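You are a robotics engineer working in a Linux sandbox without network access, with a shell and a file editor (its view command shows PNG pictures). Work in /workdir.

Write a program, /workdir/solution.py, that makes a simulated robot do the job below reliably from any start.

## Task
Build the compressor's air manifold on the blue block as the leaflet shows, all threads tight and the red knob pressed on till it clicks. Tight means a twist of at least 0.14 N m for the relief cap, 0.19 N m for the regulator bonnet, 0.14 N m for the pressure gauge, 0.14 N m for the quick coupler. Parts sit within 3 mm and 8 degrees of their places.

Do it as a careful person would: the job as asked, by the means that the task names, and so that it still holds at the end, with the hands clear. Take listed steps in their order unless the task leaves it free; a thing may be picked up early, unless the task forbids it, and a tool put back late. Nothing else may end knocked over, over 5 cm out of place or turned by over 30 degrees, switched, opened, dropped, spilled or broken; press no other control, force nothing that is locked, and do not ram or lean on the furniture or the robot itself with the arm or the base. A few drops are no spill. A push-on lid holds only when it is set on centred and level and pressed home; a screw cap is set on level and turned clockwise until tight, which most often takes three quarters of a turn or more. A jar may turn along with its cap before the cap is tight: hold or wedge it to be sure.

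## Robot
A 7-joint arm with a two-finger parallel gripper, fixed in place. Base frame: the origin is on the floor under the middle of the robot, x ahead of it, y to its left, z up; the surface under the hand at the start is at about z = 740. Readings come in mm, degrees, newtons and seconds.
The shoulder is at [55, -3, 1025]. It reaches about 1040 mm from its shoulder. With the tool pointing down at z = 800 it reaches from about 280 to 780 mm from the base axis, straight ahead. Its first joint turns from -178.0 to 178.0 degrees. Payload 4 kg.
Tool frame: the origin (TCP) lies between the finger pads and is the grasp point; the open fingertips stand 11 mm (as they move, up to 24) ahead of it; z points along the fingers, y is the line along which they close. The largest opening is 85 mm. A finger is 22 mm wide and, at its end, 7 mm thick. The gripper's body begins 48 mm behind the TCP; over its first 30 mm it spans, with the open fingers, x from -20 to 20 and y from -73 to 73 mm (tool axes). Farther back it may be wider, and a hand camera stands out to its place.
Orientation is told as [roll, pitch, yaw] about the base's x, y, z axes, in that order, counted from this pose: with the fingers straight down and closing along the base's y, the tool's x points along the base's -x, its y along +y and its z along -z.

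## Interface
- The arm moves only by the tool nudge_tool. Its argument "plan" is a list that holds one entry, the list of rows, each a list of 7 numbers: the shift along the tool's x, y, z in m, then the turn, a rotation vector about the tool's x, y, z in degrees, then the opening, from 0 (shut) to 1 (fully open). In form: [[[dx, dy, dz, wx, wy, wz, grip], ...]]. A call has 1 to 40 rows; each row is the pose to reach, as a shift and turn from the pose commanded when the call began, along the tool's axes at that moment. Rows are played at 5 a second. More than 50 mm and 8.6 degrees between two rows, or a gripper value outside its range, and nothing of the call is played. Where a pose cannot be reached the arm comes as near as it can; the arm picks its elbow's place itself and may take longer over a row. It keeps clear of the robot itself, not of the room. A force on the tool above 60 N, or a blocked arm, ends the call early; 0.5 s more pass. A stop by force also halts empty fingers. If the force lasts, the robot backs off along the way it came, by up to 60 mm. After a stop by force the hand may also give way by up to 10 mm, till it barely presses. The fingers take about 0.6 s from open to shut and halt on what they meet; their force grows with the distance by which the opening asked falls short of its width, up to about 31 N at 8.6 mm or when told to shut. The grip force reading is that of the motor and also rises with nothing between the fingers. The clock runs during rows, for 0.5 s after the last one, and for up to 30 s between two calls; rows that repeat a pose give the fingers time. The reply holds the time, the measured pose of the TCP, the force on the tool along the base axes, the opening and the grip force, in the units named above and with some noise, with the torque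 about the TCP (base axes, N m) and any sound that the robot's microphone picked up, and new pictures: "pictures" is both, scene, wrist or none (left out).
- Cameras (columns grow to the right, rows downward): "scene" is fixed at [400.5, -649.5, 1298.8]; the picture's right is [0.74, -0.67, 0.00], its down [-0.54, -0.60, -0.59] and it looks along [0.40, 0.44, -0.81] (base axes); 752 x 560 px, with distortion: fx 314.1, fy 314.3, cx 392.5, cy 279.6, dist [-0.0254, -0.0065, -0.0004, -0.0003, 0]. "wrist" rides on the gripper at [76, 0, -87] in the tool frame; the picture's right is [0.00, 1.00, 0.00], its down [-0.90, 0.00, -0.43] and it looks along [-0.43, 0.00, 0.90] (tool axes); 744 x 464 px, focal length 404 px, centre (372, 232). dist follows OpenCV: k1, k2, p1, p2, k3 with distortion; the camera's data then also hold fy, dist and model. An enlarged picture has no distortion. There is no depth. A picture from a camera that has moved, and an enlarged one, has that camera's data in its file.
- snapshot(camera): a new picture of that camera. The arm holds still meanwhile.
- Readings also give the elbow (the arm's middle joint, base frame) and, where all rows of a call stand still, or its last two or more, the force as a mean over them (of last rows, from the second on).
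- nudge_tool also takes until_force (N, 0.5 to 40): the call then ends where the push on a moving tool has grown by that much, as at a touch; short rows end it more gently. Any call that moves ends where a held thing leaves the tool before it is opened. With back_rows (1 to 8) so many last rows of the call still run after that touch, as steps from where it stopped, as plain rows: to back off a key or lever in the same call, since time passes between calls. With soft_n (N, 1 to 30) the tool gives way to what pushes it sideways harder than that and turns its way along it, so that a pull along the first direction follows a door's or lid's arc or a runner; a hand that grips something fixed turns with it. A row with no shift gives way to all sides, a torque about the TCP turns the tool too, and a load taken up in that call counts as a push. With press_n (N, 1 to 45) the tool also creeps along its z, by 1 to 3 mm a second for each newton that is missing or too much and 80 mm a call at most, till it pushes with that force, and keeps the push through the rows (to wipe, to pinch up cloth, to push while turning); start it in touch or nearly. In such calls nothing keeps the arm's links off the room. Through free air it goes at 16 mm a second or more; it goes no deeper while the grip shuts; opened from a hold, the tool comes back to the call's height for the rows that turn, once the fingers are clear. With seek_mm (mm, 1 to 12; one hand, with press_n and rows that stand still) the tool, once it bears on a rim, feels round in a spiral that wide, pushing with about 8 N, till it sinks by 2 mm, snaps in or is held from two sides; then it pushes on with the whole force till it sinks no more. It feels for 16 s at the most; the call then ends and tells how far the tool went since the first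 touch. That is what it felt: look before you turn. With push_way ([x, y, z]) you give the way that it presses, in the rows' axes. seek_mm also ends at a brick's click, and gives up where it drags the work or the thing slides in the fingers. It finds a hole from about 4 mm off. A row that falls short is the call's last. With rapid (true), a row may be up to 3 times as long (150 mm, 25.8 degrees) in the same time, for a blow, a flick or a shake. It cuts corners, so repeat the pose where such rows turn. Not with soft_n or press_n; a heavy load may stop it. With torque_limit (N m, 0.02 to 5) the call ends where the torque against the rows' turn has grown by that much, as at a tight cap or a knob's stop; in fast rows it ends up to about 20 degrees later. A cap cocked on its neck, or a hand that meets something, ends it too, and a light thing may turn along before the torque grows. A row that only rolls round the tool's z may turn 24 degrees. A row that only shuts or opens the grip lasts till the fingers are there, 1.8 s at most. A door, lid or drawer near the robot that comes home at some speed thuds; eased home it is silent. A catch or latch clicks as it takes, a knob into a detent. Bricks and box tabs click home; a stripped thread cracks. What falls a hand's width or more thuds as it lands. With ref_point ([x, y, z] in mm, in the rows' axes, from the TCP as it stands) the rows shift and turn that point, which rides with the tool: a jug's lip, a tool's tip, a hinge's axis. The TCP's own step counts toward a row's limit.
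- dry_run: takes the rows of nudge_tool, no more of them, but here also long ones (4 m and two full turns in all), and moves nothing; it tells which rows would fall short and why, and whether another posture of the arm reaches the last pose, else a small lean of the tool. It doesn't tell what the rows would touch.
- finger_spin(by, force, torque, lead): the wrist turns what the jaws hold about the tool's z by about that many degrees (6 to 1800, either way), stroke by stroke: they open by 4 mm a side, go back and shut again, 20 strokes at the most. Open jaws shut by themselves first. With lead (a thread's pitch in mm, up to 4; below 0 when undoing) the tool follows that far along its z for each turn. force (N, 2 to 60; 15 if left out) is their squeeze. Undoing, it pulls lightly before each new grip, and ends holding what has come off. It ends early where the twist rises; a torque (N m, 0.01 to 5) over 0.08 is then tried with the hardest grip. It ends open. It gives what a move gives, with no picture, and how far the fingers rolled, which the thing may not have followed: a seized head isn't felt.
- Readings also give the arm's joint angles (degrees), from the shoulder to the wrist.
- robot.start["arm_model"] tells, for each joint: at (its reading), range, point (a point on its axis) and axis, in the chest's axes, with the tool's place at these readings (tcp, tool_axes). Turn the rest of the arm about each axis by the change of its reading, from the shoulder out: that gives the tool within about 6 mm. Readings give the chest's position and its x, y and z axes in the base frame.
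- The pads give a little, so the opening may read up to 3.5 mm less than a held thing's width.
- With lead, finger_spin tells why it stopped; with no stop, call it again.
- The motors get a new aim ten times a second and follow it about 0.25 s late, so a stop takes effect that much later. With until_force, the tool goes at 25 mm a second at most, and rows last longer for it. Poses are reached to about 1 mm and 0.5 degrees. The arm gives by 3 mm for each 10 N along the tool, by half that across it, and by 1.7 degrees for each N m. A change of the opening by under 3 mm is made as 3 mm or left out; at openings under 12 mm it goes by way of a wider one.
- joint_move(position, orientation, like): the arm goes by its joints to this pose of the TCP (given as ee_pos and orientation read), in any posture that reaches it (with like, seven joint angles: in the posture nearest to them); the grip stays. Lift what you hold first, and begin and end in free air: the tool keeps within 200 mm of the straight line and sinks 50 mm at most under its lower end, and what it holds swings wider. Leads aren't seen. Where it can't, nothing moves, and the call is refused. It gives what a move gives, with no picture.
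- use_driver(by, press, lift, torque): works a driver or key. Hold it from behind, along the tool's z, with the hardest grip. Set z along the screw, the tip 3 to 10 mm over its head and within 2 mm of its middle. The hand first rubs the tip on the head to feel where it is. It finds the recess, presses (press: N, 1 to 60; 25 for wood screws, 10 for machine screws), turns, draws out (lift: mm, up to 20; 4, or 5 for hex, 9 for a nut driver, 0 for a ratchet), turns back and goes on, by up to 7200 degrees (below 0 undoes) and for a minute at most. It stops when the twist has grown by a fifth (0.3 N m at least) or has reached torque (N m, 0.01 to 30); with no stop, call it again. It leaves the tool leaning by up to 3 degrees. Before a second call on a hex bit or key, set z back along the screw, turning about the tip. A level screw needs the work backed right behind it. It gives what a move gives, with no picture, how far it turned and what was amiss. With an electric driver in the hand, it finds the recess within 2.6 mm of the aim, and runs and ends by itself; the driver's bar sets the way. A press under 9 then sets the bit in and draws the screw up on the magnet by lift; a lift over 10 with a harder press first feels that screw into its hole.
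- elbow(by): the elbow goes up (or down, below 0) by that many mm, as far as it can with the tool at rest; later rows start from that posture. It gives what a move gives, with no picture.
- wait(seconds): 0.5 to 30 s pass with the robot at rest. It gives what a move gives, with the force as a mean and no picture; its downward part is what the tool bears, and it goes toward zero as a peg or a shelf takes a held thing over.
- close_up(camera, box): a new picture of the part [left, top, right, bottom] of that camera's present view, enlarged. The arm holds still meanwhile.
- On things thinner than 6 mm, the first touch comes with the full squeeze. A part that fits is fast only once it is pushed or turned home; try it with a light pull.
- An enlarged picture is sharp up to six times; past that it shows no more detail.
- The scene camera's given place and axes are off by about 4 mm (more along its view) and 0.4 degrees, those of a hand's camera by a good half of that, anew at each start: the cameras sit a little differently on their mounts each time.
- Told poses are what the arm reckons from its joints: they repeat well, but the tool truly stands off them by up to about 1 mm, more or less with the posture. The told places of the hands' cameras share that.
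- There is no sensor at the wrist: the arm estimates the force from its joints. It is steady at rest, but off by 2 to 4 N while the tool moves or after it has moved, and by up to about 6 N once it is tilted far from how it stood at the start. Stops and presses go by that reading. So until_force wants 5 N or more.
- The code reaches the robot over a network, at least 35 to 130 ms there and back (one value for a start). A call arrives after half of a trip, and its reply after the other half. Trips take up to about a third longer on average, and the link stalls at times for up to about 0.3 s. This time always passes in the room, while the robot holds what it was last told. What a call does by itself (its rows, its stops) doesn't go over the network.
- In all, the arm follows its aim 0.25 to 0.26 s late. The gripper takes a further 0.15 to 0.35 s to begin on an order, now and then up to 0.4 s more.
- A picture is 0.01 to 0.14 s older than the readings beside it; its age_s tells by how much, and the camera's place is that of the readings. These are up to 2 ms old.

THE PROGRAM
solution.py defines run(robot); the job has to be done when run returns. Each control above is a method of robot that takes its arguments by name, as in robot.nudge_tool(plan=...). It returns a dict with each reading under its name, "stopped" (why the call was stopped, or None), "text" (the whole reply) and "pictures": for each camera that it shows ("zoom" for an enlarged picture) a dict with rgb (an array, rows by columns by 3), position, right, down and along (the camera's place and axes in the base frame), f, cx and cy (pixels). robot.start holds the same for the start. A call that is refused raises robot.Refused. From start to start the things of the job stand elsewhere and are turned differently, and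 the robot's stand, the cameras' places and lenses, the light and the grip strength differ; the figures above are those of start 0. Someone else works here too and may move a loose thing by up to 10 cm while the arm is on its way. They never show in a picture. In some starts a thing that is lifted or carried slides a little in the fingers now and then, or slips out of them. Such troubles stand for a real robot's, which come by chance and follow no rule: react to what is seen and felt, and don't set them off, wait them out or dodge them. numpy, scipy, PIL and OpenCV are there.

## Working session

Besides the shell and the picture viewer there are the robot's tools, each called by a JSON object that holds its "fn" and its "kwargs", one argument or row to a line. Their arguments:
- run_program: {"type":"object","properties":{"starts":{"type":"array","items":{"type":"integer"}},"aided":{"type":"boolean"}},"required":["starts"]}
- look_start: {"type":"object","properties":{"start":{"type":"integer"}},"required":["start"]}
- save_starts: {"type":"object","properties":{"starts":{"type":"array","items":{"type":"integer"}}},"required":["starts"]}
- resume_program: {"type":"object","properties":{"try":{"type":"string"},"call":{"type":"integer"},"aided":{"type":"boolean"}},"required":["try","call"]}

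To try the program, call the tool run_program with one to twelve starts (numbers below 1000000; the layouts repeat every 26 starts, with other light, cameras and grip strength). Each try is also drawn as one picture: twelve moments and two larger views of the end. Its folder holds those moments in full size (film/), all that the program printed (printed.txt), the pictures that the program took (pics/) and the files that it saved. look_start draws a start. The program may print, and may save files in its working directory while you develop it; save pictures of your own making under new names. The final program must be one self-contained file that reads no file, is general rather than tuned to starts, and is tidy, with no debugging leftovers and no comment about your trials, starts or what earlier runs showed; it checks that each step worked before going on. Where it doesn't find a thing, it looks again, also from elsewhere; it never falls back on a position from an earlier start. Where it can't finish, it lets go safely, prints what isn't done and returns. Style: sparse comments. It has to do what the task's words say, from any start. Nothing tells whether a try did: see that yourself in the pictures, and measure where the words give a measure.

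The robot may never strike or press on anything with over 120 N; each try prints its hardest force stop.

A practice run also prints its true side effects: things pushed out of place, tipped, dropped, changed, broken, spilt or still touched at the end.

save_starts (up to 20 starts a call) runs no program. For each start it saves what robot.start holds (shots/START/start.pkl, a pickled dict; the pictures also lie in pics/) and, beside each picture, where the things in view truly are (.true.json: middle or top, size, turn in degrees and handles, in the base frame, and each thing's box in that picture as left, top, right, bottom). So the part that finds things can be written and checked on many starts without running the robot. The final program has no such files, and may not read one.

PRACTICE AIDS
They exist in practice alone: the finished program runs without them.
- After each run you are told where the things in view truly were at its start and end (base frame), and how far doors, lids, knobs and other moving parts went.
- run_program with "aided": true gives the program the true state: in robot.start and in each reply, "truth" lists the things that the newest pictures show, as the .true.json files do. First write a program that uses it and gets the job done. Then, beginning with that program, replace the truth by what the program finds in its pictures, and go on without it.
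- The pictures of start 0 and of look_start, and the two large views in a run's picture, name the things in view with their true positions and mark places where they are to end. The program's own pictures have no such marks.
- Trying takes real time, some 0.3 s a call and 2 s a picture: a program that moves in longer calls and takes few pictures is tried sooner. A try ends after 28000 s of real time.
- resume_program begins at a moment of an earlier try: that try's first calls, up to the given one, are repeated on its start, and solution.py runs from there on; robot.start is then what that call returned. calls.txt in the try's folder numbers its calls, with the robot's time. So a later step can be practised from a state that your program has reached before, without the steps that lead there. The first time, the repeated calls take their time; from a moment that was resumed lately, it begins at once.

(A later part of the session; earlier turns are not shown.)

```bash
cd /workdir && cat src/20_world.py src/30_arm.py
```

```text
# ---------------------------------------------------------------- the bench

class Solid:
    """A convex body."""

    def __init__(self, corners):
        self.corners, self.middle = corners, corners.mean(0)
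        self.reach = norm(corners - self.middle).max()
        self.planes = np.unique(ConvexHull(corners).equations.round(4), axis=0)

    def distance(self, points):
        return (points @ self.planes[:, :3].T + self.planes[:, 3]).max(-1)

    def hides(self, eye, points):
        start, end = (p @ self.planes[:, :3].T + self.planes[:, 3] + 0.3 for p in (eye, points))
        cross = start / np.where(abs(start - end) < 1e-9, 1e-9, start - end)
        enter = np.where(start > end, cross, 0).max(1).clip(0)
        leave = np.where(start <= end, cross, 1).min(1).clip(max=1)
        return enter < leave

    def clouds(self, grow=0.0):
        corners = self.corners + grow * np.sign(self.corners - self.middle)
        share = span(0, 1, 0.1)[:, None, None, None]
        return [(corners * share + corners[:, None] * (1 - share)).reshape(-1, 3)]


# The fixture, measured from the middle of the block's top: spans of boxes, then feet, heights and radii of studs.
RACKS = [((67.5, 317.5), (-140, -100), (-36, -12)), ((-297.5, -77.5), (-140, -100), (-36, -12))]
FITTINGS = [((80, 105), (-46, 46), (-36, -32)), ((-115, -90), (-46, 46), (-36, -32)), ((152, 176), (-8, 8), (-26, -10))]
PEGS = [((102.5, -120, -12), 8, 6.5), ((227.5, -120, -12), 13, 3.5)]
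STUDS = [((PORTS['regulator'][0], 0, 0), RIM_HEIGHT, 21.8), ((PORTS['relief'][0], 0, 0), RIM_HEIGHT, 9.8)]
STUDS += [((x, -120, -12), 0.5, 4.2) for x in (75.5, 309.5, -85.5, -289.5)]
LEAFLET = np.array([(x, y, z) for x in (-210, 210) for y, z in ((0, 0), (-135, 266), (-193, 0))], float)
ZONE_LOW, ZONE_HIGH = np.array([-520.0, -340.0]), np.array([520.0, 330.0])


def find_leaflet(block, views, colours):
    """The wedge whose white front, with the bare table round it, agrees best with the pictures."""
    front = span(-200, 200, 20)[:, None] * X
    sides = [np.array([x, -135 * k, 266 * k]) for x in (-205, 205) for k in span(0.02, 0.3, 0.04)]
    paper = np.vstack([front + [0, -2.5, 5], sides])
    bare = np.vstack([front + Y * 4, lattice((-215, 215), span(-10, 4, 2), (0,))])
    best = np.array([0.0, -220.0, 0.0])
    for steps in ((span(-140, 140, 10), span(-70, 70, 5), span(-12, 12, 2)),
                  (span(-10, 10, 2), span(-6, 6, 1), span(-2, 2, 0.4))):
        tries = best + lattice(*steps)
        turns = np.stack([heading(tries[:, 2]), heading(tries[:, 2] + 90), np.tile(Z, (len(tries), 1))], 1)
        feet = tries * [1, 1, 0] - Z * BLOCK_HEIGHT
        score = 0
        for points, wanted in ((paper, (WHITE, STEEL)), (bare, (TABLE,))):
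            points = block.place(feet[:, None] + points @ turns)
            votes, counts = 0, 0
            for view, colour in zip(views, colours):
                rows, columns, seen = view.lookup(view.project(points))
                votes, counts = votes + seen * np.isin(colour[rows, columns], wanted), counts + seen
            score = score + (votes / np.maximum(counts, 1)).mean(1) / 2
        index = np.argmax(score > score.max() - 1e-9)
        best = tries[score > score.max() - 0.01].mean(0)
    if score[index] > 0.7:
        return Solid(block.place(best * [1, 1, 0] - Z * BLOCK_HEIGHT + LEAFLET @ rotation(Z * best[2]).T))


class Bench:
    """All that stands on the table: the fixture, the leaflet, the parts, and other things as a field of distances."""
    CELL = 8.0

    def __init__(self, block, views):
        self.shade = table_shade(views)
        self.loose, self.fitted, self.field = [], [], None
        self.set_block(block)
        self.leaflet = find_leaflet(block, views, [view.colours(self.shade) for view in views])

    def set_block(self, block):
        self.block, self.table = block, block.table
        body = [(-half, half) for half in BLOCK_HALF] + [(-BLOCK_HEIGHT, 0)]
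        self.body, *boxes = (Solid(block.place(lattice(*box))) for box in [body] + RACKS + FITTINGS)
        self.racks, self.fittings = boxes[:len(RACKS)], boxes[len(RACKS):]
        studs = [Part.standing(Kind('stud', [(height, radius, STEEL)]), block.place(foot)) for foot, height, radius in PEGS + STUDS]
        self.pegs = studs[:len(PEGS)]
        self.fittings += studs[len(PEGS):]

    def things(self, skip=()):
        things = [self.body, self.leaflet] + self.racks + self.pegs + self.fittings + self.loose + self.fitted
        return [thing for thing in things if thing is not None and not any(thing is other for other in skip)]

    def level(self, spots):
        """Height of the surface under the spots."""
        level = np.full(spots.shape[:-1], self.table)
        for box in self.racks + [self.body]:
            level[box.distance(spots * [1, 1, 0] + Z * (self.table + 10)) < 0] = box.corners[:, 2].max()
        return level

    def sunk(self, points):
        """Whether any point of each set lies inside the block or a rack."""
        return np.any([box.distance(points).min(-1) < 0 for box in self.racks + [self.body]], 0)

    def room(self, points, skip=(), limit=30.0):
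        """Distance from each point to the nearest thing but the table, up to a limit."""
        flat = points.reshape(-1, 3)
        room = np.full(len(flat), limit)
        if self.field is not None:
            cells = ((flat - self.block.centre) @ self.block.axes - self.field_low) / self.CELL
            room = np.minimum(room, ndimage.map_coordinates(self.field, cells.T, order=1, mode='nearest'))
        low, high = flat.min(0), flat.max(0)
        for thing in self.things(skip):
            if norm(thing.middle - np.clip(thing.middle, low, high)) < thing.reach + limit:
                near = np.nonzero(((flat - thing.middle) ** 2).sum(1) < (thing.reach + limit) ** 2)[0]
                room[near] = np.minimum(room[near], thing.distance(flat[near]))
        return room.reshape(points.shape[:-1])

    def hidden(self, eye, points, skip=()):
        hidden = np.zeros(len(points), bool)
        middle = points.mean(0)
        for thing in self.things(skip):
            if norm(np.cross(thing.middle - eye, unit(middle - eye))) < thing.reach + norm(points - middle).max():
                hidden |= thing.hides(eye, points)
        return hidden

    def unexplained(self, view, skip=()):
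        """The view's colours, with all that is already known struck out."""
        colours = view.colours(self.shade)
        mask = np.zeros_like(colours)
        for box in self.racks + [self.body]:
            view.cover(mask, box.clouds(1.0)[0])
        top = np.zeros_like(colours)
        for box in self.racks:
            view.cover(top, box.corners[box.corners[:, 2] > box.middle[2]])
        colours[(mask > top) & np.isin(colours, (BLACK, TABLE))] = KNOWN
        plain = [self.body] + self.racks + self.pegs
        for thing in self.things(list(skip) + plain):
            for cloud in thing.clouds(1.0):
                view.cover(colours, cloud, KNOWN)
        colours[[0, -1]] = colours[:, [0, -1]] = KNOWN
        return colours

    def map_others(self, views):
        """Carves away all space through which some view sees the table or a known thing."""
        self.field_low = np.append(ZONE_LOW - 200, -BLOCK_HEIGHT)
        axes = [np.arange(low, high, self.CELL) for low, high in zip(self.field_low, np.append(ZONE_HIGH + 200, 400))]
        local = lattice(*axes).reshape(*map(len, axes), 3)
        clear = []
        for view in views:
            free = np.isin(view.colours(self.shade), (TABLE, KNOWN)).astype(np.uint8)
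            for thing in self.things():
                for cloud in thing.clouds(6.0):
                    view.cover(free, cloud)
            clear.append(cv2.morphologyEx(free, cv2.MORPH_CLOSE, np.ones((7, 7), np.uint8)) > 0)
        full = np.zeros(local.shape[:3], bool)
        standing = np.ones(local.shape[:2], bool)
        for level in range(full.shape[2]):
            points = self.block.place(local[:, :, level][standing])
            carved, watched = np.zeros((2, len(points)), bool)
            for view, free in zip(views, clear):
                rows, columns, seen = view.lookup(view.project(points))
                carved |= seen & free[rows, columns]
                watched |= seen
            if level == 0:
                near = local[:, :, 0][standing]
                carved |= (near[:, 1] > 200) & (abs(near[:, 0]) < 450) & ~watched
            standing[standing] = ~carved
            if level == 0:
                standing = ndimage.binary_opening(standing, np.ones((2, 2), bool))
            full[:, :, level] = standing
        self.field = (ndimage.distance_transform_edt(~full) - 0.5) * self.CELL if full.any() else None


# ---------------------------------------------------------------- finding parts

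# How well each colour in the picture (columns) bears out a material (rows); the first row is for a part's surroundings.
MERIT = np.array([[0.0, -0.5, -0.5, -0.2, -0.4, -0.3, 0.0, 0.0, 0.0],
                  [-1.0, 1.0, -1.0, -0.3, 0.2, -0.3, -0.1, -0.3, 0.0],
                  [-1.0, -1.0, 1.0, -0.2, -0.5, -0.7, -0.3, -0.3, 0.0],
                  [-1.0, -0.5, -0.3, 1.0, -1.0, 0.4, -0.5, -0.3, 0.0],
                  [-1.0, -1.0, -1.0, -0.5, 1.0, 0.6, -0.5, -0.3, 0.0],
                  [-0.3, -0.7, -1.0, 0.2, 0.8, 1.0, -0.2, -0.3, 0.0]], np.float32)
NO_SHIFT = np.zeros((1, 3))


def lying_axis(tilt, yaw):
    return rotation(Z * yaw) @ rotation(Y * tilt) @ Z


def resting_axes(kind):
    """For each way that the kind can rest, the directions of its axis."""
    return [[Z], [-Z]] + [[lying_axis(tilt, yaw) for yaw in range(0, 360, 15)] for tilt in kind.tilts]


def judge(part, shifts, views, colours):
    """How well the colours bear out the part at each shift: the share of its outline, and the area."""
    step = max(1.1, part.reach / 11)
    line = np.arange(-np.ceil(part.reach / step) - 3, np.ceil(part.reach / step) + 3.5) * step
    merit, seen, areas = 0.0, 0.0, []
    for view, colour in zip(views, colours):
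        centres = view.project(part.middle + shifts)
        if not (abs(centres - [view.width / 2, view.height / 2]) < [view.width / 2, view.height / 2]).all(1).any():
            continue
        points = part.middle + lattice(line, line) @ frame_along(part.middle - view.at)[:, :2].T
        entry = part.pierce(view.at, points)
        material = np.where(entry.min(1) < np.inf, part.kind.colours[entry.argmin(1)], 0)
        used = cv2.dilate((material > 0).astype(np.uint8).reshape(len(line), -1), np.ones((3, 3), np.uint8), iterations=2).ravel() > 0
        pixels = np.rint(centres[:, None] + view.project(points[used]) - view.project(part.middle)).astype(int)
        found = colour[pixels[..., 1].clip(0, view.height - 1), pixels[..., 0].clip(0, view.width - 1)]
        merit = merit + MERIT[material[used], found].sum(1)
        seen = seen + (found[:, material[used] > 0] != KNOWN).sum(1)
        areas.append((material > 0).sum())
    if not areas:
        return np.zeros(len(shifts)), np.zeros(len(shifts))
    share = merit / np.maximum(seen, 0.8 * np.mean(areas))
    return share, share * np.mean(areas) * step ** 2


def candidates(kind, spots, bench, views, colours):
    """The likeliest resting pose of this kind in each patch of spots that shows its colours."""
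    spots = spots * [1, 1, 0] + Z * bench.level(spots)[:, None]
    wanted = MERIT[kind.colours].max(0) > 0.5
    masks = []
    for view, colour in zip(views, colours):
        size = int(max(5, kind.radius * view.scale(spots.mean(0)))) | 1
        masks.append(cv2.blur(wanted[colour].astype(np.float32), (size, size)) > 0.3)
    likely = np.zeros(len(spots), bool)
    for height in (kind.radius, kind.length / 2 + 4):
        votes, counts = 0, 0
        for view, colour, blobs in zip(views, colours, masks):
            rows, columns, seen = view.lookup(view.project(spots + Z * height))
            near = blobs[rows, columns]
            votes, counts = votes + seen * near, counts + seen * ((colour[rows, columns] != KNOWN) | (near > 0))
        likely |= votes > 0.55 * counts
    spots = spots[likely]
    if not len(spots):
        return []
    found = []
    patches = np.unique(np.floor(spots / [48, 48, 5]), axis=0, return_inverse=True)[1].ravel()
    for patch in np.unique(patches):
        group = spots[patches == patch]
        first = group[len(group) // 2]
        for axes in resting_axes(kind):
            best = (0.0, None)
            for axis in axes:
                part = Part.resting(kind, first, axis)
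                share, area = judge(part, group - first, views, colours)
                worth = share * area * (share > 0.2) * (1.2 if axis[2] > 0.9 else 1)
                if worth.max() > best[0]:
                    worth[bench.sunk(np.vstack(part.clouds(-2.5)) + (group - first)[:, None])] = 0
                    if worth.max() > best[0]:
                        best = worth.max(), Part(kind, part.middle + group[worth.argmax()] - first, axis)
            if best[1] is not None:
                found.append(best)
    return sorted(found, key=lambda entry: -entry[0])


def refine(part, bench, views, own=None, reaches=(3, 2, 1.5, 1, 0.7)):
    """Fits a resting part to the edges; own is its entry on the bench."""
    turn = 8 if 30 < part.tilt < 150 else 0.01
    return fit_part(part, views, reaches, (3, 3, 0.05, 0.05, 0.05, turn),
                    hidden=lambda eye, points: bench.hidden(eye, points, [own]))


def best_fit(guesses, bench, views, colours, own=None):
    """The guess that colours and edges bear out best, and its score."""
    best, best_score = None, 0.0
    for guess in guesses:
        part, agree = refine(guess, bench, views, own)
        score = judge(part, NO_SHIFT, views, colours)[0][0] + agree + 0.2 * (part.tilt < 10)
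        if score > best_score:
            best, best_score = part, score
    return best, best_score


def recognise(part, bench, views):
    """The part's pose from closer views."""
    colours = [bench.unexplained(view, [part]) for view in views]
    spots = part.middle + lattice(span(-15, 15, 1.5), span(-15, 15, 1.5), (0,))
    guesses = [guess for _, guess in candidates(part.kind, spots, bench, views, colours)[:6]]
    return best_fit([part] + guesses, bench, views, colours, part)


def add_parts(kinds, spots, bench, views, mistakes=()):
    """Puts the wanted kinds on the bench, those that explain most of the pictures first."""
    colours = [bench.unexplained(view) for view in views]
    queue = [entry for kind in dict.fromkeys(kinds) for entry in candidates(kind, spots, bench, views, colours)
             if not any(old.kind is kind and norm(old.middle - entry[1].middle) < 8 for old in mistakes)]
    wanted = list(kinds)
    while queue and wanted:
        queue.sort(key=lambda entry: entry[0])
        worth, part = queue.pop()
        core = part.at(span(2, part.kind.length - 2, 3)[:, None])
        if part.kind not in wanted or any(other.distance(core).min() < 1 for other in bench.loose):
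            continue
        share, area = (value[0] for value in judge(part, NO_SHIFT, views, colours))
        if share > 0.3 and share * area < 0.75 * worth:
            queue.append((share * area, part))
        elif share > 0.3:
            rivals = [other for other_worth, other in queue[::-1] if other.kind is part.kind
                      and other_worth > 0.6 * worth and norm(other.middle - part.middle) < part.reach]
            part = best_fit([part] + rivals[:4], bench, views, colours)[0] or part
            wanted.remove(part.kind)
            bench.loose.append(part)
            for view, colour in zip(views, colours):
                for cloud in part.clouds(1.5):
                    view.cover(colour, cloud, KNOWN)
# ---------------------------------------------------------------- the arm

def split_lean(frame):
    """A tool frame as its lean from straight down (a rotation vector) and its yaw."""
    axis = np.cross(-Z, frame[:, 2])
    lean = unit(axis) * angle_between(-Z, frame[:, 2])
    return lean, float(yaw_of((rotation(-lean) @ frame @ TOOL_DOWN)[:, 0]))


class Arm:
    def __init__(self, robot):
        self.robot = robot
        self.clicks = 0
        self.read(robot.start)
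        self.sync()
        self.opening = min(self.gap, 85.0)
        self.mount = np.zeros(6)
        points = np.array(robot.start['arm_model']['point'])
        self.shoulder = robot.start['chest position'] + np.append(points[0, :2], points[1, 2])

    def read(self, reply):
        self.at = np.array(reply['ee_pos'], float)
        self.frame = Rotation.from_euler('xyz', reply['orientation'], degrees=True).as_matrix() @ TOOL_DOWN
        self.gap = reply['finger_gap']
        self.joints = np.array(reply['joint angles'], float)
        self.force = np.array(reply.get('mean force', reply['contact_force']), float)
        self.twist = reply['ft_torque'][2]
        self.clicks += any(word in line for line in reply['text'].split('\n') if line.startswith('heard') for word in ('snap', 'click'))
        return reply

    def sync(self):
        """Counts further rows from the measured pose."""
        self.aim, self.aim_frame = self.at.copy(), self.frame.copy()

    def rows(self, poses, openings):
        rows, last = [], np.zeros(3)
        for (at, frame), opening in zip(poses, openings):
            turn = rotation_vector(self.aim_frame.T @ frame)
            last = min(turn, turn - 360 * unit(turn), key=lambda turn: norm(turn - last))
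            rows.append([float(v) for v in (*((at - self.aim) @ self.aim_frame / 1000), *last, np.clip(opening / 85, 0, 1))])
        return rows

    def play(self, poses, openings=None, **options):
        """Runs the poses as rows; gives the reason if the call was stopped."""
        openings = openings or [self.opening] * len(poses)
        reply = self.read(self.robot.nudge_tool(plan=[self.rows(poses, openings)], **options))
        self.aim, self.aim_frame, self.opening = poses[-1][0].copy(), poses[-1][1], openings[-1]
        if reply['stopped']:
            self.sync()
        return reply['stopped']

    def off(self, at, frame):
        return max(norm(at - self.at), 2 * norm(rotation_vector(self.frame.T @ frame)))

    def line(self, at, frame=None, step=45.0, turn=8.0):
        frame = self.aim_frame if frame is None else frame
        shift, spin = at - self.aim, rotation_vector(self.aim_frame.T @ frame)
        count = int(max(1, np.ceil(norm(shift) / step), np.ceil(norm(spin) / turn)))
        return [(self.aim + shift * k / count, self.aim_frame @ rotation(spin * k / count)) for k in range(1, count + 1)]

    def follow(self, poses, **options):
        for k in range(0, len(poses), 20):
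            stopped = self.play(poses[k:k + 20], **options)
            if stopped:
                return stopped

    def move(self, at, frame=None, step=45.0, rest=0, **options):
        poses = self.line(at, frame, step)
        return self.follow(poses + poses[-1:] * rest, **options)

    def settle(self, at, frame):
        """Takes out what the arm stands off the pose."""
        for _ in range(3):
            if norm(at - self.at) < 0.25 and norm(rotation_vector(self.frame.T @ frame)) < 0.25:
                break
            self.sync()
            self.move(at, frame, rest=1)

    def roll(self, angle):
        """Poses that turn the tool clockwise about its own axis, and a last one at rest."""
        count = int(max(1, np.ceil(abs(angle) / 22)))
        return [(self.aim, self.aim_frame @ rotation(Z * angle * min(1, k / count))) for k in range(1, count + 2)]

    def grip(self, opening):
        self.play([(self.aim, self.aim_frame)] * 2, [opening] * 2)

    def posture(self, at, frame):
        """With the elbow up: the wrist's distance from the shoulder, and the last three joints."""
        tool = frame[..., 2]
        wrist = at - WRIST * tool - self.shoulder
        stretch, way = norm(wrist)[..., None], unit(wrist)
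        side = unit(np.cross(Z, way))
        along = (UPPER_ARM ** 2 - FOREARM ** 2 + stretch ** 2) / (2 * stretch)
        forearm = wrist - way * along - np.cross(way, side) * np.sqrt(over(UPPER_ARM ** 2, along ** 2))
        hinge = unit(np.cross(forearm, tool))
        roll = np.degrees(np.arctan2(dot(hinge, frame[..., 0]), -dot(hinge, frame[..., 1])))
        return stretch[..., 0], angle_between(side, hinge), angle_between(forearm, tool), roll

    def ceiling(self, at, frame):
        """The greatest height that the tool reaches over these places."""
        wrist = at - WRIST * frame[..., 2] - self.shoulder
        return at[..., 2] - wrist[..., 2] + np.sqrt(over(726 ** 2, norm(wrist[..., :2]) ** 2))

    def strain(self, at, frame):
        """How awkward the poses are for the arm; from 10 on they are out of reach."""
        stretch, twist, bend, roll = self.posture(at, frame)
        terms = (over(stretch, 660) / 66, over(340, stretch) / 65, over(twist, 60) / 55,
                 over(bend, 96) / 16, over(40, bend) / 24, over(abs(roll), 60) / 100)
        return sum(np.where(term < 1, term ** 2, 10 * term) for term in terms)

    def swing(self, start, end, roll):
        """Poses from start to end that turn the way the last joint's range allows; roll is that joint at the start."""
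        (lean0, yaw0), (lean1, yaw1) = split_lean(start[1]), split_lean(end[1])
        bearings = yaw_of(np.array([start[0], end[0]]) - self.shoulder)
        turn = self.posture(*end)[3] - roll + wrap(bearings[1] - bearings[0])
        turn += wrap(yaw1 - yaw0 - turn)
        count = int(max(1, np.ceil(norm(end[0] - start[0]) / 45), np.ceil((abs(turn) + norm(lean1 - lean0)) / 8.3)))
        return [(start[0] + (end[0] - start[0]) * k, rotation(lean0 + (lean1 - lean0) * k) @ tool_frame(yaw0 + turn * k))
                for k in np.arange(1, count + 1) / count]

    def look(self, target=None, half=None):
        """The hand camera's picture, or the part of it that shows half mm round the target."""
        if target is None:
            picture = self.robot.snapshot(camera='wrist')['pictures']['wrist']
            self.lens = picture['f'], picture['cx'], picture['cy'], picture['rgb'].shape[1::-1]
            return View(picture, self.mount, self.gap)
        f, cx, cy, size = self.lens
        along = unit(CAMERA_ALONG)
        local = np.array([Y, np.cross(along, Y), along]) @ ((target - self.at) @ self.frame - CAMERA_AT) - self.mount[:3]
        size = np.array(size, float)
        box = size * np.clip(2 * half * f / local[2] / size[1], 1 / 6, 1)
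        corner = np.clip(local[:2] / local[2] * f + [cx, cy] - box / 2, 0, size - box)
        reply = self.robot.close_up(camera='wrist', box=[int(round(v)) for v in (*corner, *(corner + box))])
        return View(reply['pictures']['zoom'], self.mount, self.gap)


def camera_pose(target, distance, frame):
    """The tool's pose that puts the target in the middle of the hand camera's picture."""
    return target - frame @ (unit(CAMERA_ALONG) * distance + CAMERA_AT), frame
```

```bash
cd /workdir && cat src/40_plan.py src/50_looking.py
```

```text
# ---------------------------------------------------------------- planning grasps

HOVER = 35.0


def clearance(bench, at, frame, gap, skip=(), held=None):
    """The least room to spare between the hand, with what it holds, and the bench; a list of poses gives a list."""
    points, need = hand_cloud(round(gap))
    points = np.asarray(at)[..., None, :] + points @ np.swapaxes(frame, -1, -2)
    spare = (np.minimum(bench.room(points, skip, 40.0), points[..., 2] - bench.table) - need).min(-1)
    if held is not None:
        points = np.asarray(at)[..., None, :] + np.vstack(held.clouds()) @ np.swapaxes(frame, -1, -2)
        spare = np.minimum(spare, np.minimum(bench.room(points, skip), points[..., 2] - bench.table).min(-1))
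    return spare


class Grasp:
    """A pose of the tool at a part, the part's width there and how far the fingers open round it."""

    def __init__(self, part, at, frame, width, opening):
        self.at, self.frame, self.width, self.opening = at, frame, width, opening
        self.held = part.seen_from(at, frame)

    def follow(self, part):
        """The tool's pose for the part in a slightly different place."""
        before = self.held.carried_to(self.at, self.frame)
        frame = turn_onto(before.axis, part.axis) @ self.frame
        return part.middle - frame @ self.held.middle, frame

    def poses_for(self, target):
        """Poses of the tool, all round the vertical, that put the part's middle and tilt at the target's."""
        level = Y if abs(self.held.axis[1]) < 0.7 else X
        own = frame_along(self.held.axis, level)
        across = heading(np.arange(0, 360, 15.0))
        if 30 < target.tilt < 150:
            across = unit(np.cross(Z, target.axis)) * [[1], [-1]]
        frames = np.array([frame_along(target.axis, way) @ own.T for way in across])
        return target.middle - frames @ self.held.middle, frames


def turn_onto(a, b):
    return rotation(unit(np.cross(a, b)) * angle_between(a, b))


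def grip_point(part):
    return part.at(part.kind.tips) + Z * tip_ahead(part.kind.width)


def top_grasps(part):
    """Poses straight along an upright part's axis."""
    frames = np.array([tool_frame(yaw) for yaw in range(0, 360, 10)])
    return [(np.tile(grip_point(part), (len(frames), 1)), frames, part.kind.width, np.zeros(len(frames)))]


def side_grasps(part, tilt):
    """Poses with the pads on one step of the part, from which the part can be turned to the given tilt."""
    kind, choices = part.kind, []
    slants = np.arange(-180, 180, 7.5 if tilt < 45 else 15)
    slants = slants[abs(abs(slants) - tilt) < 63]
    spins = np.arange(0, 360, 15.0) if abs(part.axis[2]) > 0.8 else np.add.outer((90, 270), (0, -10, 10, -20, 20, -32, 32)).ravel()
    for step, (low, high, radius) in enumerate(zip(kind.bottoms, kind.tops, kind.radii)):
        if step != kind.hold and (high - low < 15 or radius < kind.radii[kind.hold]):
            continue
        places = lattice(span(low + 4, high - 1, 6), (0, -3.5, 3.5, -7, 7), (2.5, 4.5, 7, 11))
        slant, spin, index = lattice(slants, spins, range(len(places))).T
        closing = heading(spin) @ frame_along(part.axis, Z).T
        angle = np.radians(slant)[:, None]
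        along = np.sin(angle) * np.cross(closing, part.axis) - np.cos(angle) * part.axis
        down = along[:, 2] < -0.45
        (height, aside, depth), slant, closing, along = places[index[down].astype(int)].T, slant[down], closing[down], along[down]
        frames = np.stack([np.cross(closing, along), closing, along], -1)
        tip = tip_ahead(2 * radius)
        ats = part.at(height[:, None]) - aside[:, None] * frames[..., 0] - (tip - depth)[:, None] * along
        line = np.arange(low + 0.5, high)
        touch = (part.at(line[:, None]) - ats[:, None]) @ frames
        on_pad = (abs(touch[..., 0]) < 9.5) & (abs(touch[..., 2] - tip + 18) < 16.5)
        length = on_pad.sum(1)
        overhang = abs((on_pad * line).sum(1) / np.maximum(length, 1) - kind.length / 2)
        cost = over(min(14, high - low), length) / 4 + 10 * (length < 5) + overhang / 25 + abs(aside) / 7
        cost += ((abs(slant) - tilt) / 50) ** 2 + 3 * abs(closing[:, 2]) + (step != kind.hold) / 2
        choices.append((ats, frames, 2 * radius, cost))
    return choices


def end_grasps(part):
    """Poses with a pad on each end face of a lying part."""
    side, lean, aside, depth = lattice((-1, 1), span(-48, 48, 12), (0, -3, 3, -6, 6), (1, 3, 5, 8, 12)).T
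    closing = side[:, None] * part.axis
    along = heading(lean + 180) @ frame_along(part.axis, Z).T
    frames = np.stack([np.cross(closing, along), closing, along], -1)
    width = part.kind.length
    ats = part.middle - aside[:, None] * frames[..., 0] - (tip_ahead(width) - depth)[:, None] * along
    return [(ats, frames, width, 4 + abs(aside) / 3 + over(8, depth) / 3)] if 60 < part.tilt < 120 else []


def grasps(part, choices, bench, arm, skip=()):
    """Yields those of the poses that the hand can take, the best first."""
    skip, ranked = [part, *skip], []
    for ats, frames, width, cost in choices:
        cost = cost + np.maximum(arm.strain(ats, frames), arm.strain(ats + Z * 55, frames)) + (angle_between(frames[..., 2], -Z) / 55) ** 2
        cost += angle_between(frames[..., 0] * [1, 1, 0], arm.frame[:, 0] * [1, 1, 0]) / 600
        keep = np.argsort(cost)[:min(5000, (cost < 10).sum())]
        for opening in {min(85.0, max(15.0, width + extra)) for extra in (12, 7, 4)} if len(keep) else ():
            tips = np.vstack([fingertip_cloud(opening), fingertip_cloud(width)[::2]])
            points = ats[keep, None] + tips @ np.swapaxes(frames[keep], 1, 2)
            room, height = bench.room(points, skip, 10.0).min(1), points[..., 2].min(1) - bench.table
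            total = cost[keep] + 8 / np.maximum(room, 0.5) + 2.5 / np.maximum(height, 0.5) + 6 / (opening - width)
            ranked += [(total[k], ats[keep[k]], frames[keep[k]], width, opening) for k in np.nonzero((room > 0.8) & (height > 1.2))[0]]
    for cost, *pose in sorted(ranked, key=lambda entry: entry[0])[:500]:
        grasp = Grasp(part, *pose)
        if fits_round(grasp) and way_clear(bench, grasp.at, grasp.frame, grasp, skip):
            grasp.cost = cost
            yield grasp


def fits_round(grasp):
    """Whether only the pads meet the part, on the way down to it and when they shut."""
    points = hand_cloud(round(grasp.width + 1.5))[0]
    near = points[points[:, 2] > -75]
    if grasp.held.distance(near).min() < 0.2:
        return False
    points = hand_cloud(round(grasp.opening))[0]
    near = points[points[:, 2] > -75] + span(0, HOVER, 7)[:, None, None] * grasp.frame[2]
    return grasp.held.distance(near).min() > min(2.5, 0.4 * (grasp.opening - grasp.width))


def way_clear(bench, at, frame, grasp, skip):
    """Whether the hand has room at the pose, shut and open, and straight above it."""
    if clearance(bench, at, frame, grasp.opening, skip) < 0 or clearance(bench, at, frame, grasp.width, skip) < 0:
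        return False
    return clearance(bench, at + np.array([8, 18, HOVER, 70])[:, None] * Z, frame, grasp.opening, skip).min() > 0


def placing(grasp, target, bench, arm, skip):
    """The easiest frame of the tool that puts the held part on the target."""
    ats, frames = grasp.poses_for(target)
    cost = arm.strain(ats, frames) + arm.strain(ats + Z * HOVER, frames) + 10 * (frames[:, 2, 2] > -0.4)
    cost += angle_between(frames[..., 1] * [1, 1, 0], grasp.frame[:, 1] * [1, 1, 0]) / 600
    for index in np.argsort(cost):
        if cost[index] < 10 and way_clear(bench, ats[index], frames[index], grasp, skip):
            return frames[index]


def route(bench, arm, at, frame, held=None):
    """The lowest path up, across and down to the pose that stays clear of everything."""
    home = bench.block.place([0, 120, 0])
    best, best_spare = None, -np.inf
    for rise, detour in [(rise, detour) for detour in (False, True) for rise in (0, 25, 50, 90, 140, 200, 280)]:
        level = max(arm.aim[2], at[2], bench.table + 40 + rise)
        stops = [(arm.aim * [1, 1, 0] + Z * level, arm.aim_frame), (at * [1, 1, 0] + Z * level, frame)]
        if detour:
            stops.insert(1, (home * [1, 1, 0] + Z * level, tool_frame(yaw_of(home - arm.shoulder) + 180)))
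        across, roll = [], arm.joints[6]
        for start, end in zip(stops, stops[1:]):
            across += arm.swing(start, end, roll)
            roll = arm.posture(*end)[3]
        ats, frames = (np.array(column) for column in zip(stops[0], *across))
        ats[:, 2] = np.minimum(ats[:, 2], np.maximum(arm.ceiling(ats, frames), min(arm.aim[2], at[2])))
        stretch, _, bend, _ = arm.posture(ats, frames)
        path = list(zip(ats, frames))
        beyond = over(stretch, max(728, stretch[0])) + over(min(255, stretch[0]), stretch) + over(bend, max(114, bend[0]))
        ats = np.vstack([ats, (ats[1:] + ats[:-1]) / 2])
        spare = clearance(bench, ats, np.vstack([frames, frames[1:]]), max(arm.gap, arm.opening), held=held)
        moved = np.minimum(norm(ats - arm.aim), norm(ats - at))
        spare = (spare - np.minimum(14, 0.3 * moved)).min() - 10 * beyond.max()
        if spare > best_spare:
            rising = arm.line(*path[0]) + path[:1] if path[0][0][2] > arm.aim[2] + 1 else []
            drop = path[-1][0][2] - at[2]
            sinking = [(at + Z * z, frame) for z in span(drop, 0, 40)] if drop > 1 else []
            best, best_spare = rising + path[1:] + sinking + [(at, frame)], spare
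        if spare > 0:
            break
    if best_spare < -12:
        raise Trouble('no clear way for the arm')
    return best


# ---------------------------------------------------------------- looking

class Watcher:
    """Moves the hand camera about and keeps the picture of the bench up to date."""

    def __init__(self, robot):
        self.robot, self.arm = robot, Arm(robot)
        self.bench, self.held = None, None
        self.mistakes, self.last_seen = [], {}

    def go(self, at, frame):
        arm = self.arm
        for _ in range(2):
            arm.sync()
            if arm.follow(route(self.bench, arm, at, frame, self.held)):
                raise Trouble('the arm was stopped on its way')
            if arm.off(at, frame) < 4:
                return
            self.lift_elbow(0)
        raise Trouble('a pose is out of reach')

    def fly(self, at, frame):
        """Goes straight to a pose high over the table."""
        arm = self.arm
        arm.sync()
        poses = arm.swing((arm.aim, arm.aim_frame), (at, frame), arm.joints[6])
        arm.follow(poses + poses[-1:])

    def lift_elbow(self, beyond=25):
        if abs(self.arm.joints[2]) > beyond:
            self.arm.read(self.robot.elbow(by=150))

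    def locate_block(self):
        """A first guess of the block from the scene camera, or else from the hand's."""
        arm = self.arm
        views, bearings = [View(self.robot.start['pictures']['scene'])], list(range(-90, 91, 30))
        arm.look()
        arm.move(arm.aim * [1, 1, 0] + Z * 1060)
        self.lift_elbow(10)
        while True:
            for view in views:
                block = spot_block(view)
                if block is not None:
                    return fit_block(block, [view], np.zeros(6), (10, 6, 4, 3), slack=(30, 30, 0.01, 10))[0]
            if not bearings:
                raise Trouble('the block is nowhere to be seen')
            bearing = bearings.pop(0)
            self.fly(heading(bearing) * 500 + Z * 1100, tool_frame(bearing + 180, 25))
            views = [View(self.robot.snapshot(camera='scene')['pictures']['scene']), arm.look()]

    def survey_poses(self, block):
        side = 1 if (self.arm.at - block.centre) @ block.axes[:, 0] > 0 else -1
        stations = [(x, 100, 25) for x in (300, 100, -100, -300)] + [(x, -130, 31) for x in (-300, -100, 100, 300)]
        return [camera_pose(block.place([x * side, y, -BLOCK_HEIGHT]), 390, tool_frame(block.yaw + 90, pitch))
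                for x, y, pitch in stations]

    def survey(self):
        """Finds the block, the hand camera's error and all that stands round the block."""
        arm, block = self.arm, self.locate_block()
        views, close = [], []
        for pose in self.survey_poses(block):
            self.fly(*pose)
            views.append(arm.look())
        block = fit_block(block, views, np.zeros(6), (12, 8, 5, 3, 2), mount_slack=(2.5, 0.3))[0]
        side = np.sign((arm.at - block.centre) @ block.axes[:, 0])
        for x, yaw, pitch in ((70, 170, 10), (-70, 90, -5), (-70, 0, 25), (70, 10, -10)):
            target = block.place(X * x * side)
            self.fly(*camera_pose(target, 270, tool_frame(block.yaw + yaw, pitch)))
            close.append(arm.look(target, 75))
        block, mount, agree = fit_block(block, views + close, np.zeros(6), (5, 4, 3, 2, 1.5, 1, 0.7, 0.5), mount_slack=(2.5, 0.3))
        if agree < 0.3:
            raise Trouble('the block does not look as it should')
        arm.mount, self.bench = mount, Bench(block, views)
        add_parts(KINDS, self.spots(), self.bench, views)
        self.bench.map_others(views)

    def spots(self):
        return self.bench.block.place(lattice(span(-450, 450, 3), span(-320, 300, 3), (0,)))

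    def viewpoint(self, part, avoid=None, distances=(270, 320)):
        """A pose from which the hand camera sees all of the part from close by, not from near avoid."""
        arm, bench = self.arm, self.bench
        options = [camera_pose(part.middle, distance, tool_frame(yaw, pitch))
                   for yaw in range(0, 360, 20) for pitch in (0, 12, 25, 37, 48) for distance in distances]
        ats, frames = (np.array(column) for column in zip(*options))
        eyes = ats + frames @ CAMERA_AT
        cost = arm.strain(ats, frames) + norm(eyes - part.middle) / 150 + abs(angle_between(eyes - part.middle, Z) - 22) / 25
        cost += angle_between(frames[..., 0] * [1, 1, 0], arm.frame[:, 0] * [1, 1, 0]) / 150
        if avoid is not None:
            cost += over(35, angle_between(eyes - part.middle, avoid - part.middle)) / 8
        outline = np.vstack(part.clouds(-1.0))
        for index in np.argsort(cost)[:40]:
            cost[index] += 6 * bench.hidden(eyes[index], outline, [part]).mean() - 100
        for index in np.argsort(cost):
            if clearance(bench, ats[index], frames[index], 85) > 12:
                return ats[index], frames[index]
        raise Trouble(f'there is no place to look at the {part.kind.name} from')

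    def look_from(self, pose):
        self.lift_elbow()
        self.go(*pose)
        if self.arm.opening < 85:
            self.arm.grip(85)

    def missing(self):
        kinds = list(KINDS)
        for part in self.bench.loose + self.bench.fitted:
            kinds.remove(part.kind)
        return kinds

    def lose(self, part):
        self.last_seen[part.kind] = part.middle
        self.bench.loose = [other for other in self.bench.loose if other is not part]

    def take_stock(self, views):
        """Strikes off the parts that are no longer in their places and looks for all that are missing."""
        bench = self.bench
        for part in bench.loose:
            outline = np.vstack(part.clouds(-1.0))
            clear = [view for view in views if view.lookup(view.project(outline))[2].mean() > 0.9
                     and bench.hidden(view.at, outline, [part]).mean() < 0.3]
            if clear and judge(part, NO_SHIFT, clear, [bench.unexplained(view, [part]) for view in clear])[0] < 0.15:
                self.lose(part)
        if self.missing():
            spots = self.spots()
            spots = spots[np.any([view.lookup(view.project(spots))[2] for view in views], 0)]
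            add_parts(self.missing(), spots, bench, views, self.mistakes)

    def search(self, kind):
        """Looks round the place where the part was last seen, then over the whole bench."""
        bench = self.bench
        rounds = [self.survey_poses(bench.block)]
        if kind in self.last_seen:
            spot = Part.standing(kind, self.last_seen[kind] * [1, 1, 0] + Z * bench.table)
            first = self.viewpoint(spot, distances=(340, 380))
            rounds.insert(0, [first, self.viewpoint(spot, first[0] + first[1] @ CAMERA_AT, (340, 380))])
        for poses in rounds:
            views = []
            for pose in poses:
                self.look_from(pose)
                views.append(self.arm.look())
            self.take_stock(views)
            if any(part.kind is kind for part in bench.loose):
                return
        self.mistakes.clear()

    def inspect(self, part):
        """Looks at the part from close by, from a second side if in doubt; gives it as found, if it is there."""
        arm, bench = self.arm, self.bench
        views, found = [], part
        for enough in (1.6, 0.9):
            self.look_from(self.viewpoint(part, views[0].at if views else None))
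            views.append(arm.look(found.middle, part.reach + 24))
            found, score = recognise(part, bench, views)
            if score > enough or score < 0.6:
                break
        self.lose(part)
        if score > 0.9:
            bench.loose.append(found)
        else:
            self.mistakes.append(part)
        self.take_stock([arm.look()])
        return found if any(found is other for other in bench.loose) else None

    def find(self, kind):
        """A loose part of this kind, freshly seen from close by."""
        for _ in range(6):
            parts = [part for part in self.bench.loose if part.kind is kind]
            if not parts:
                self.search(kind)
                continue
            found = self.inspect(min(parts, key=lambda part: 2 * part.tilt + norm(part.middle - self.bench.block.place(Y * 150))))
            if found is not None:
                return found
        raise Trouble(f'the {kind.name} is nowhere to be seen')
```

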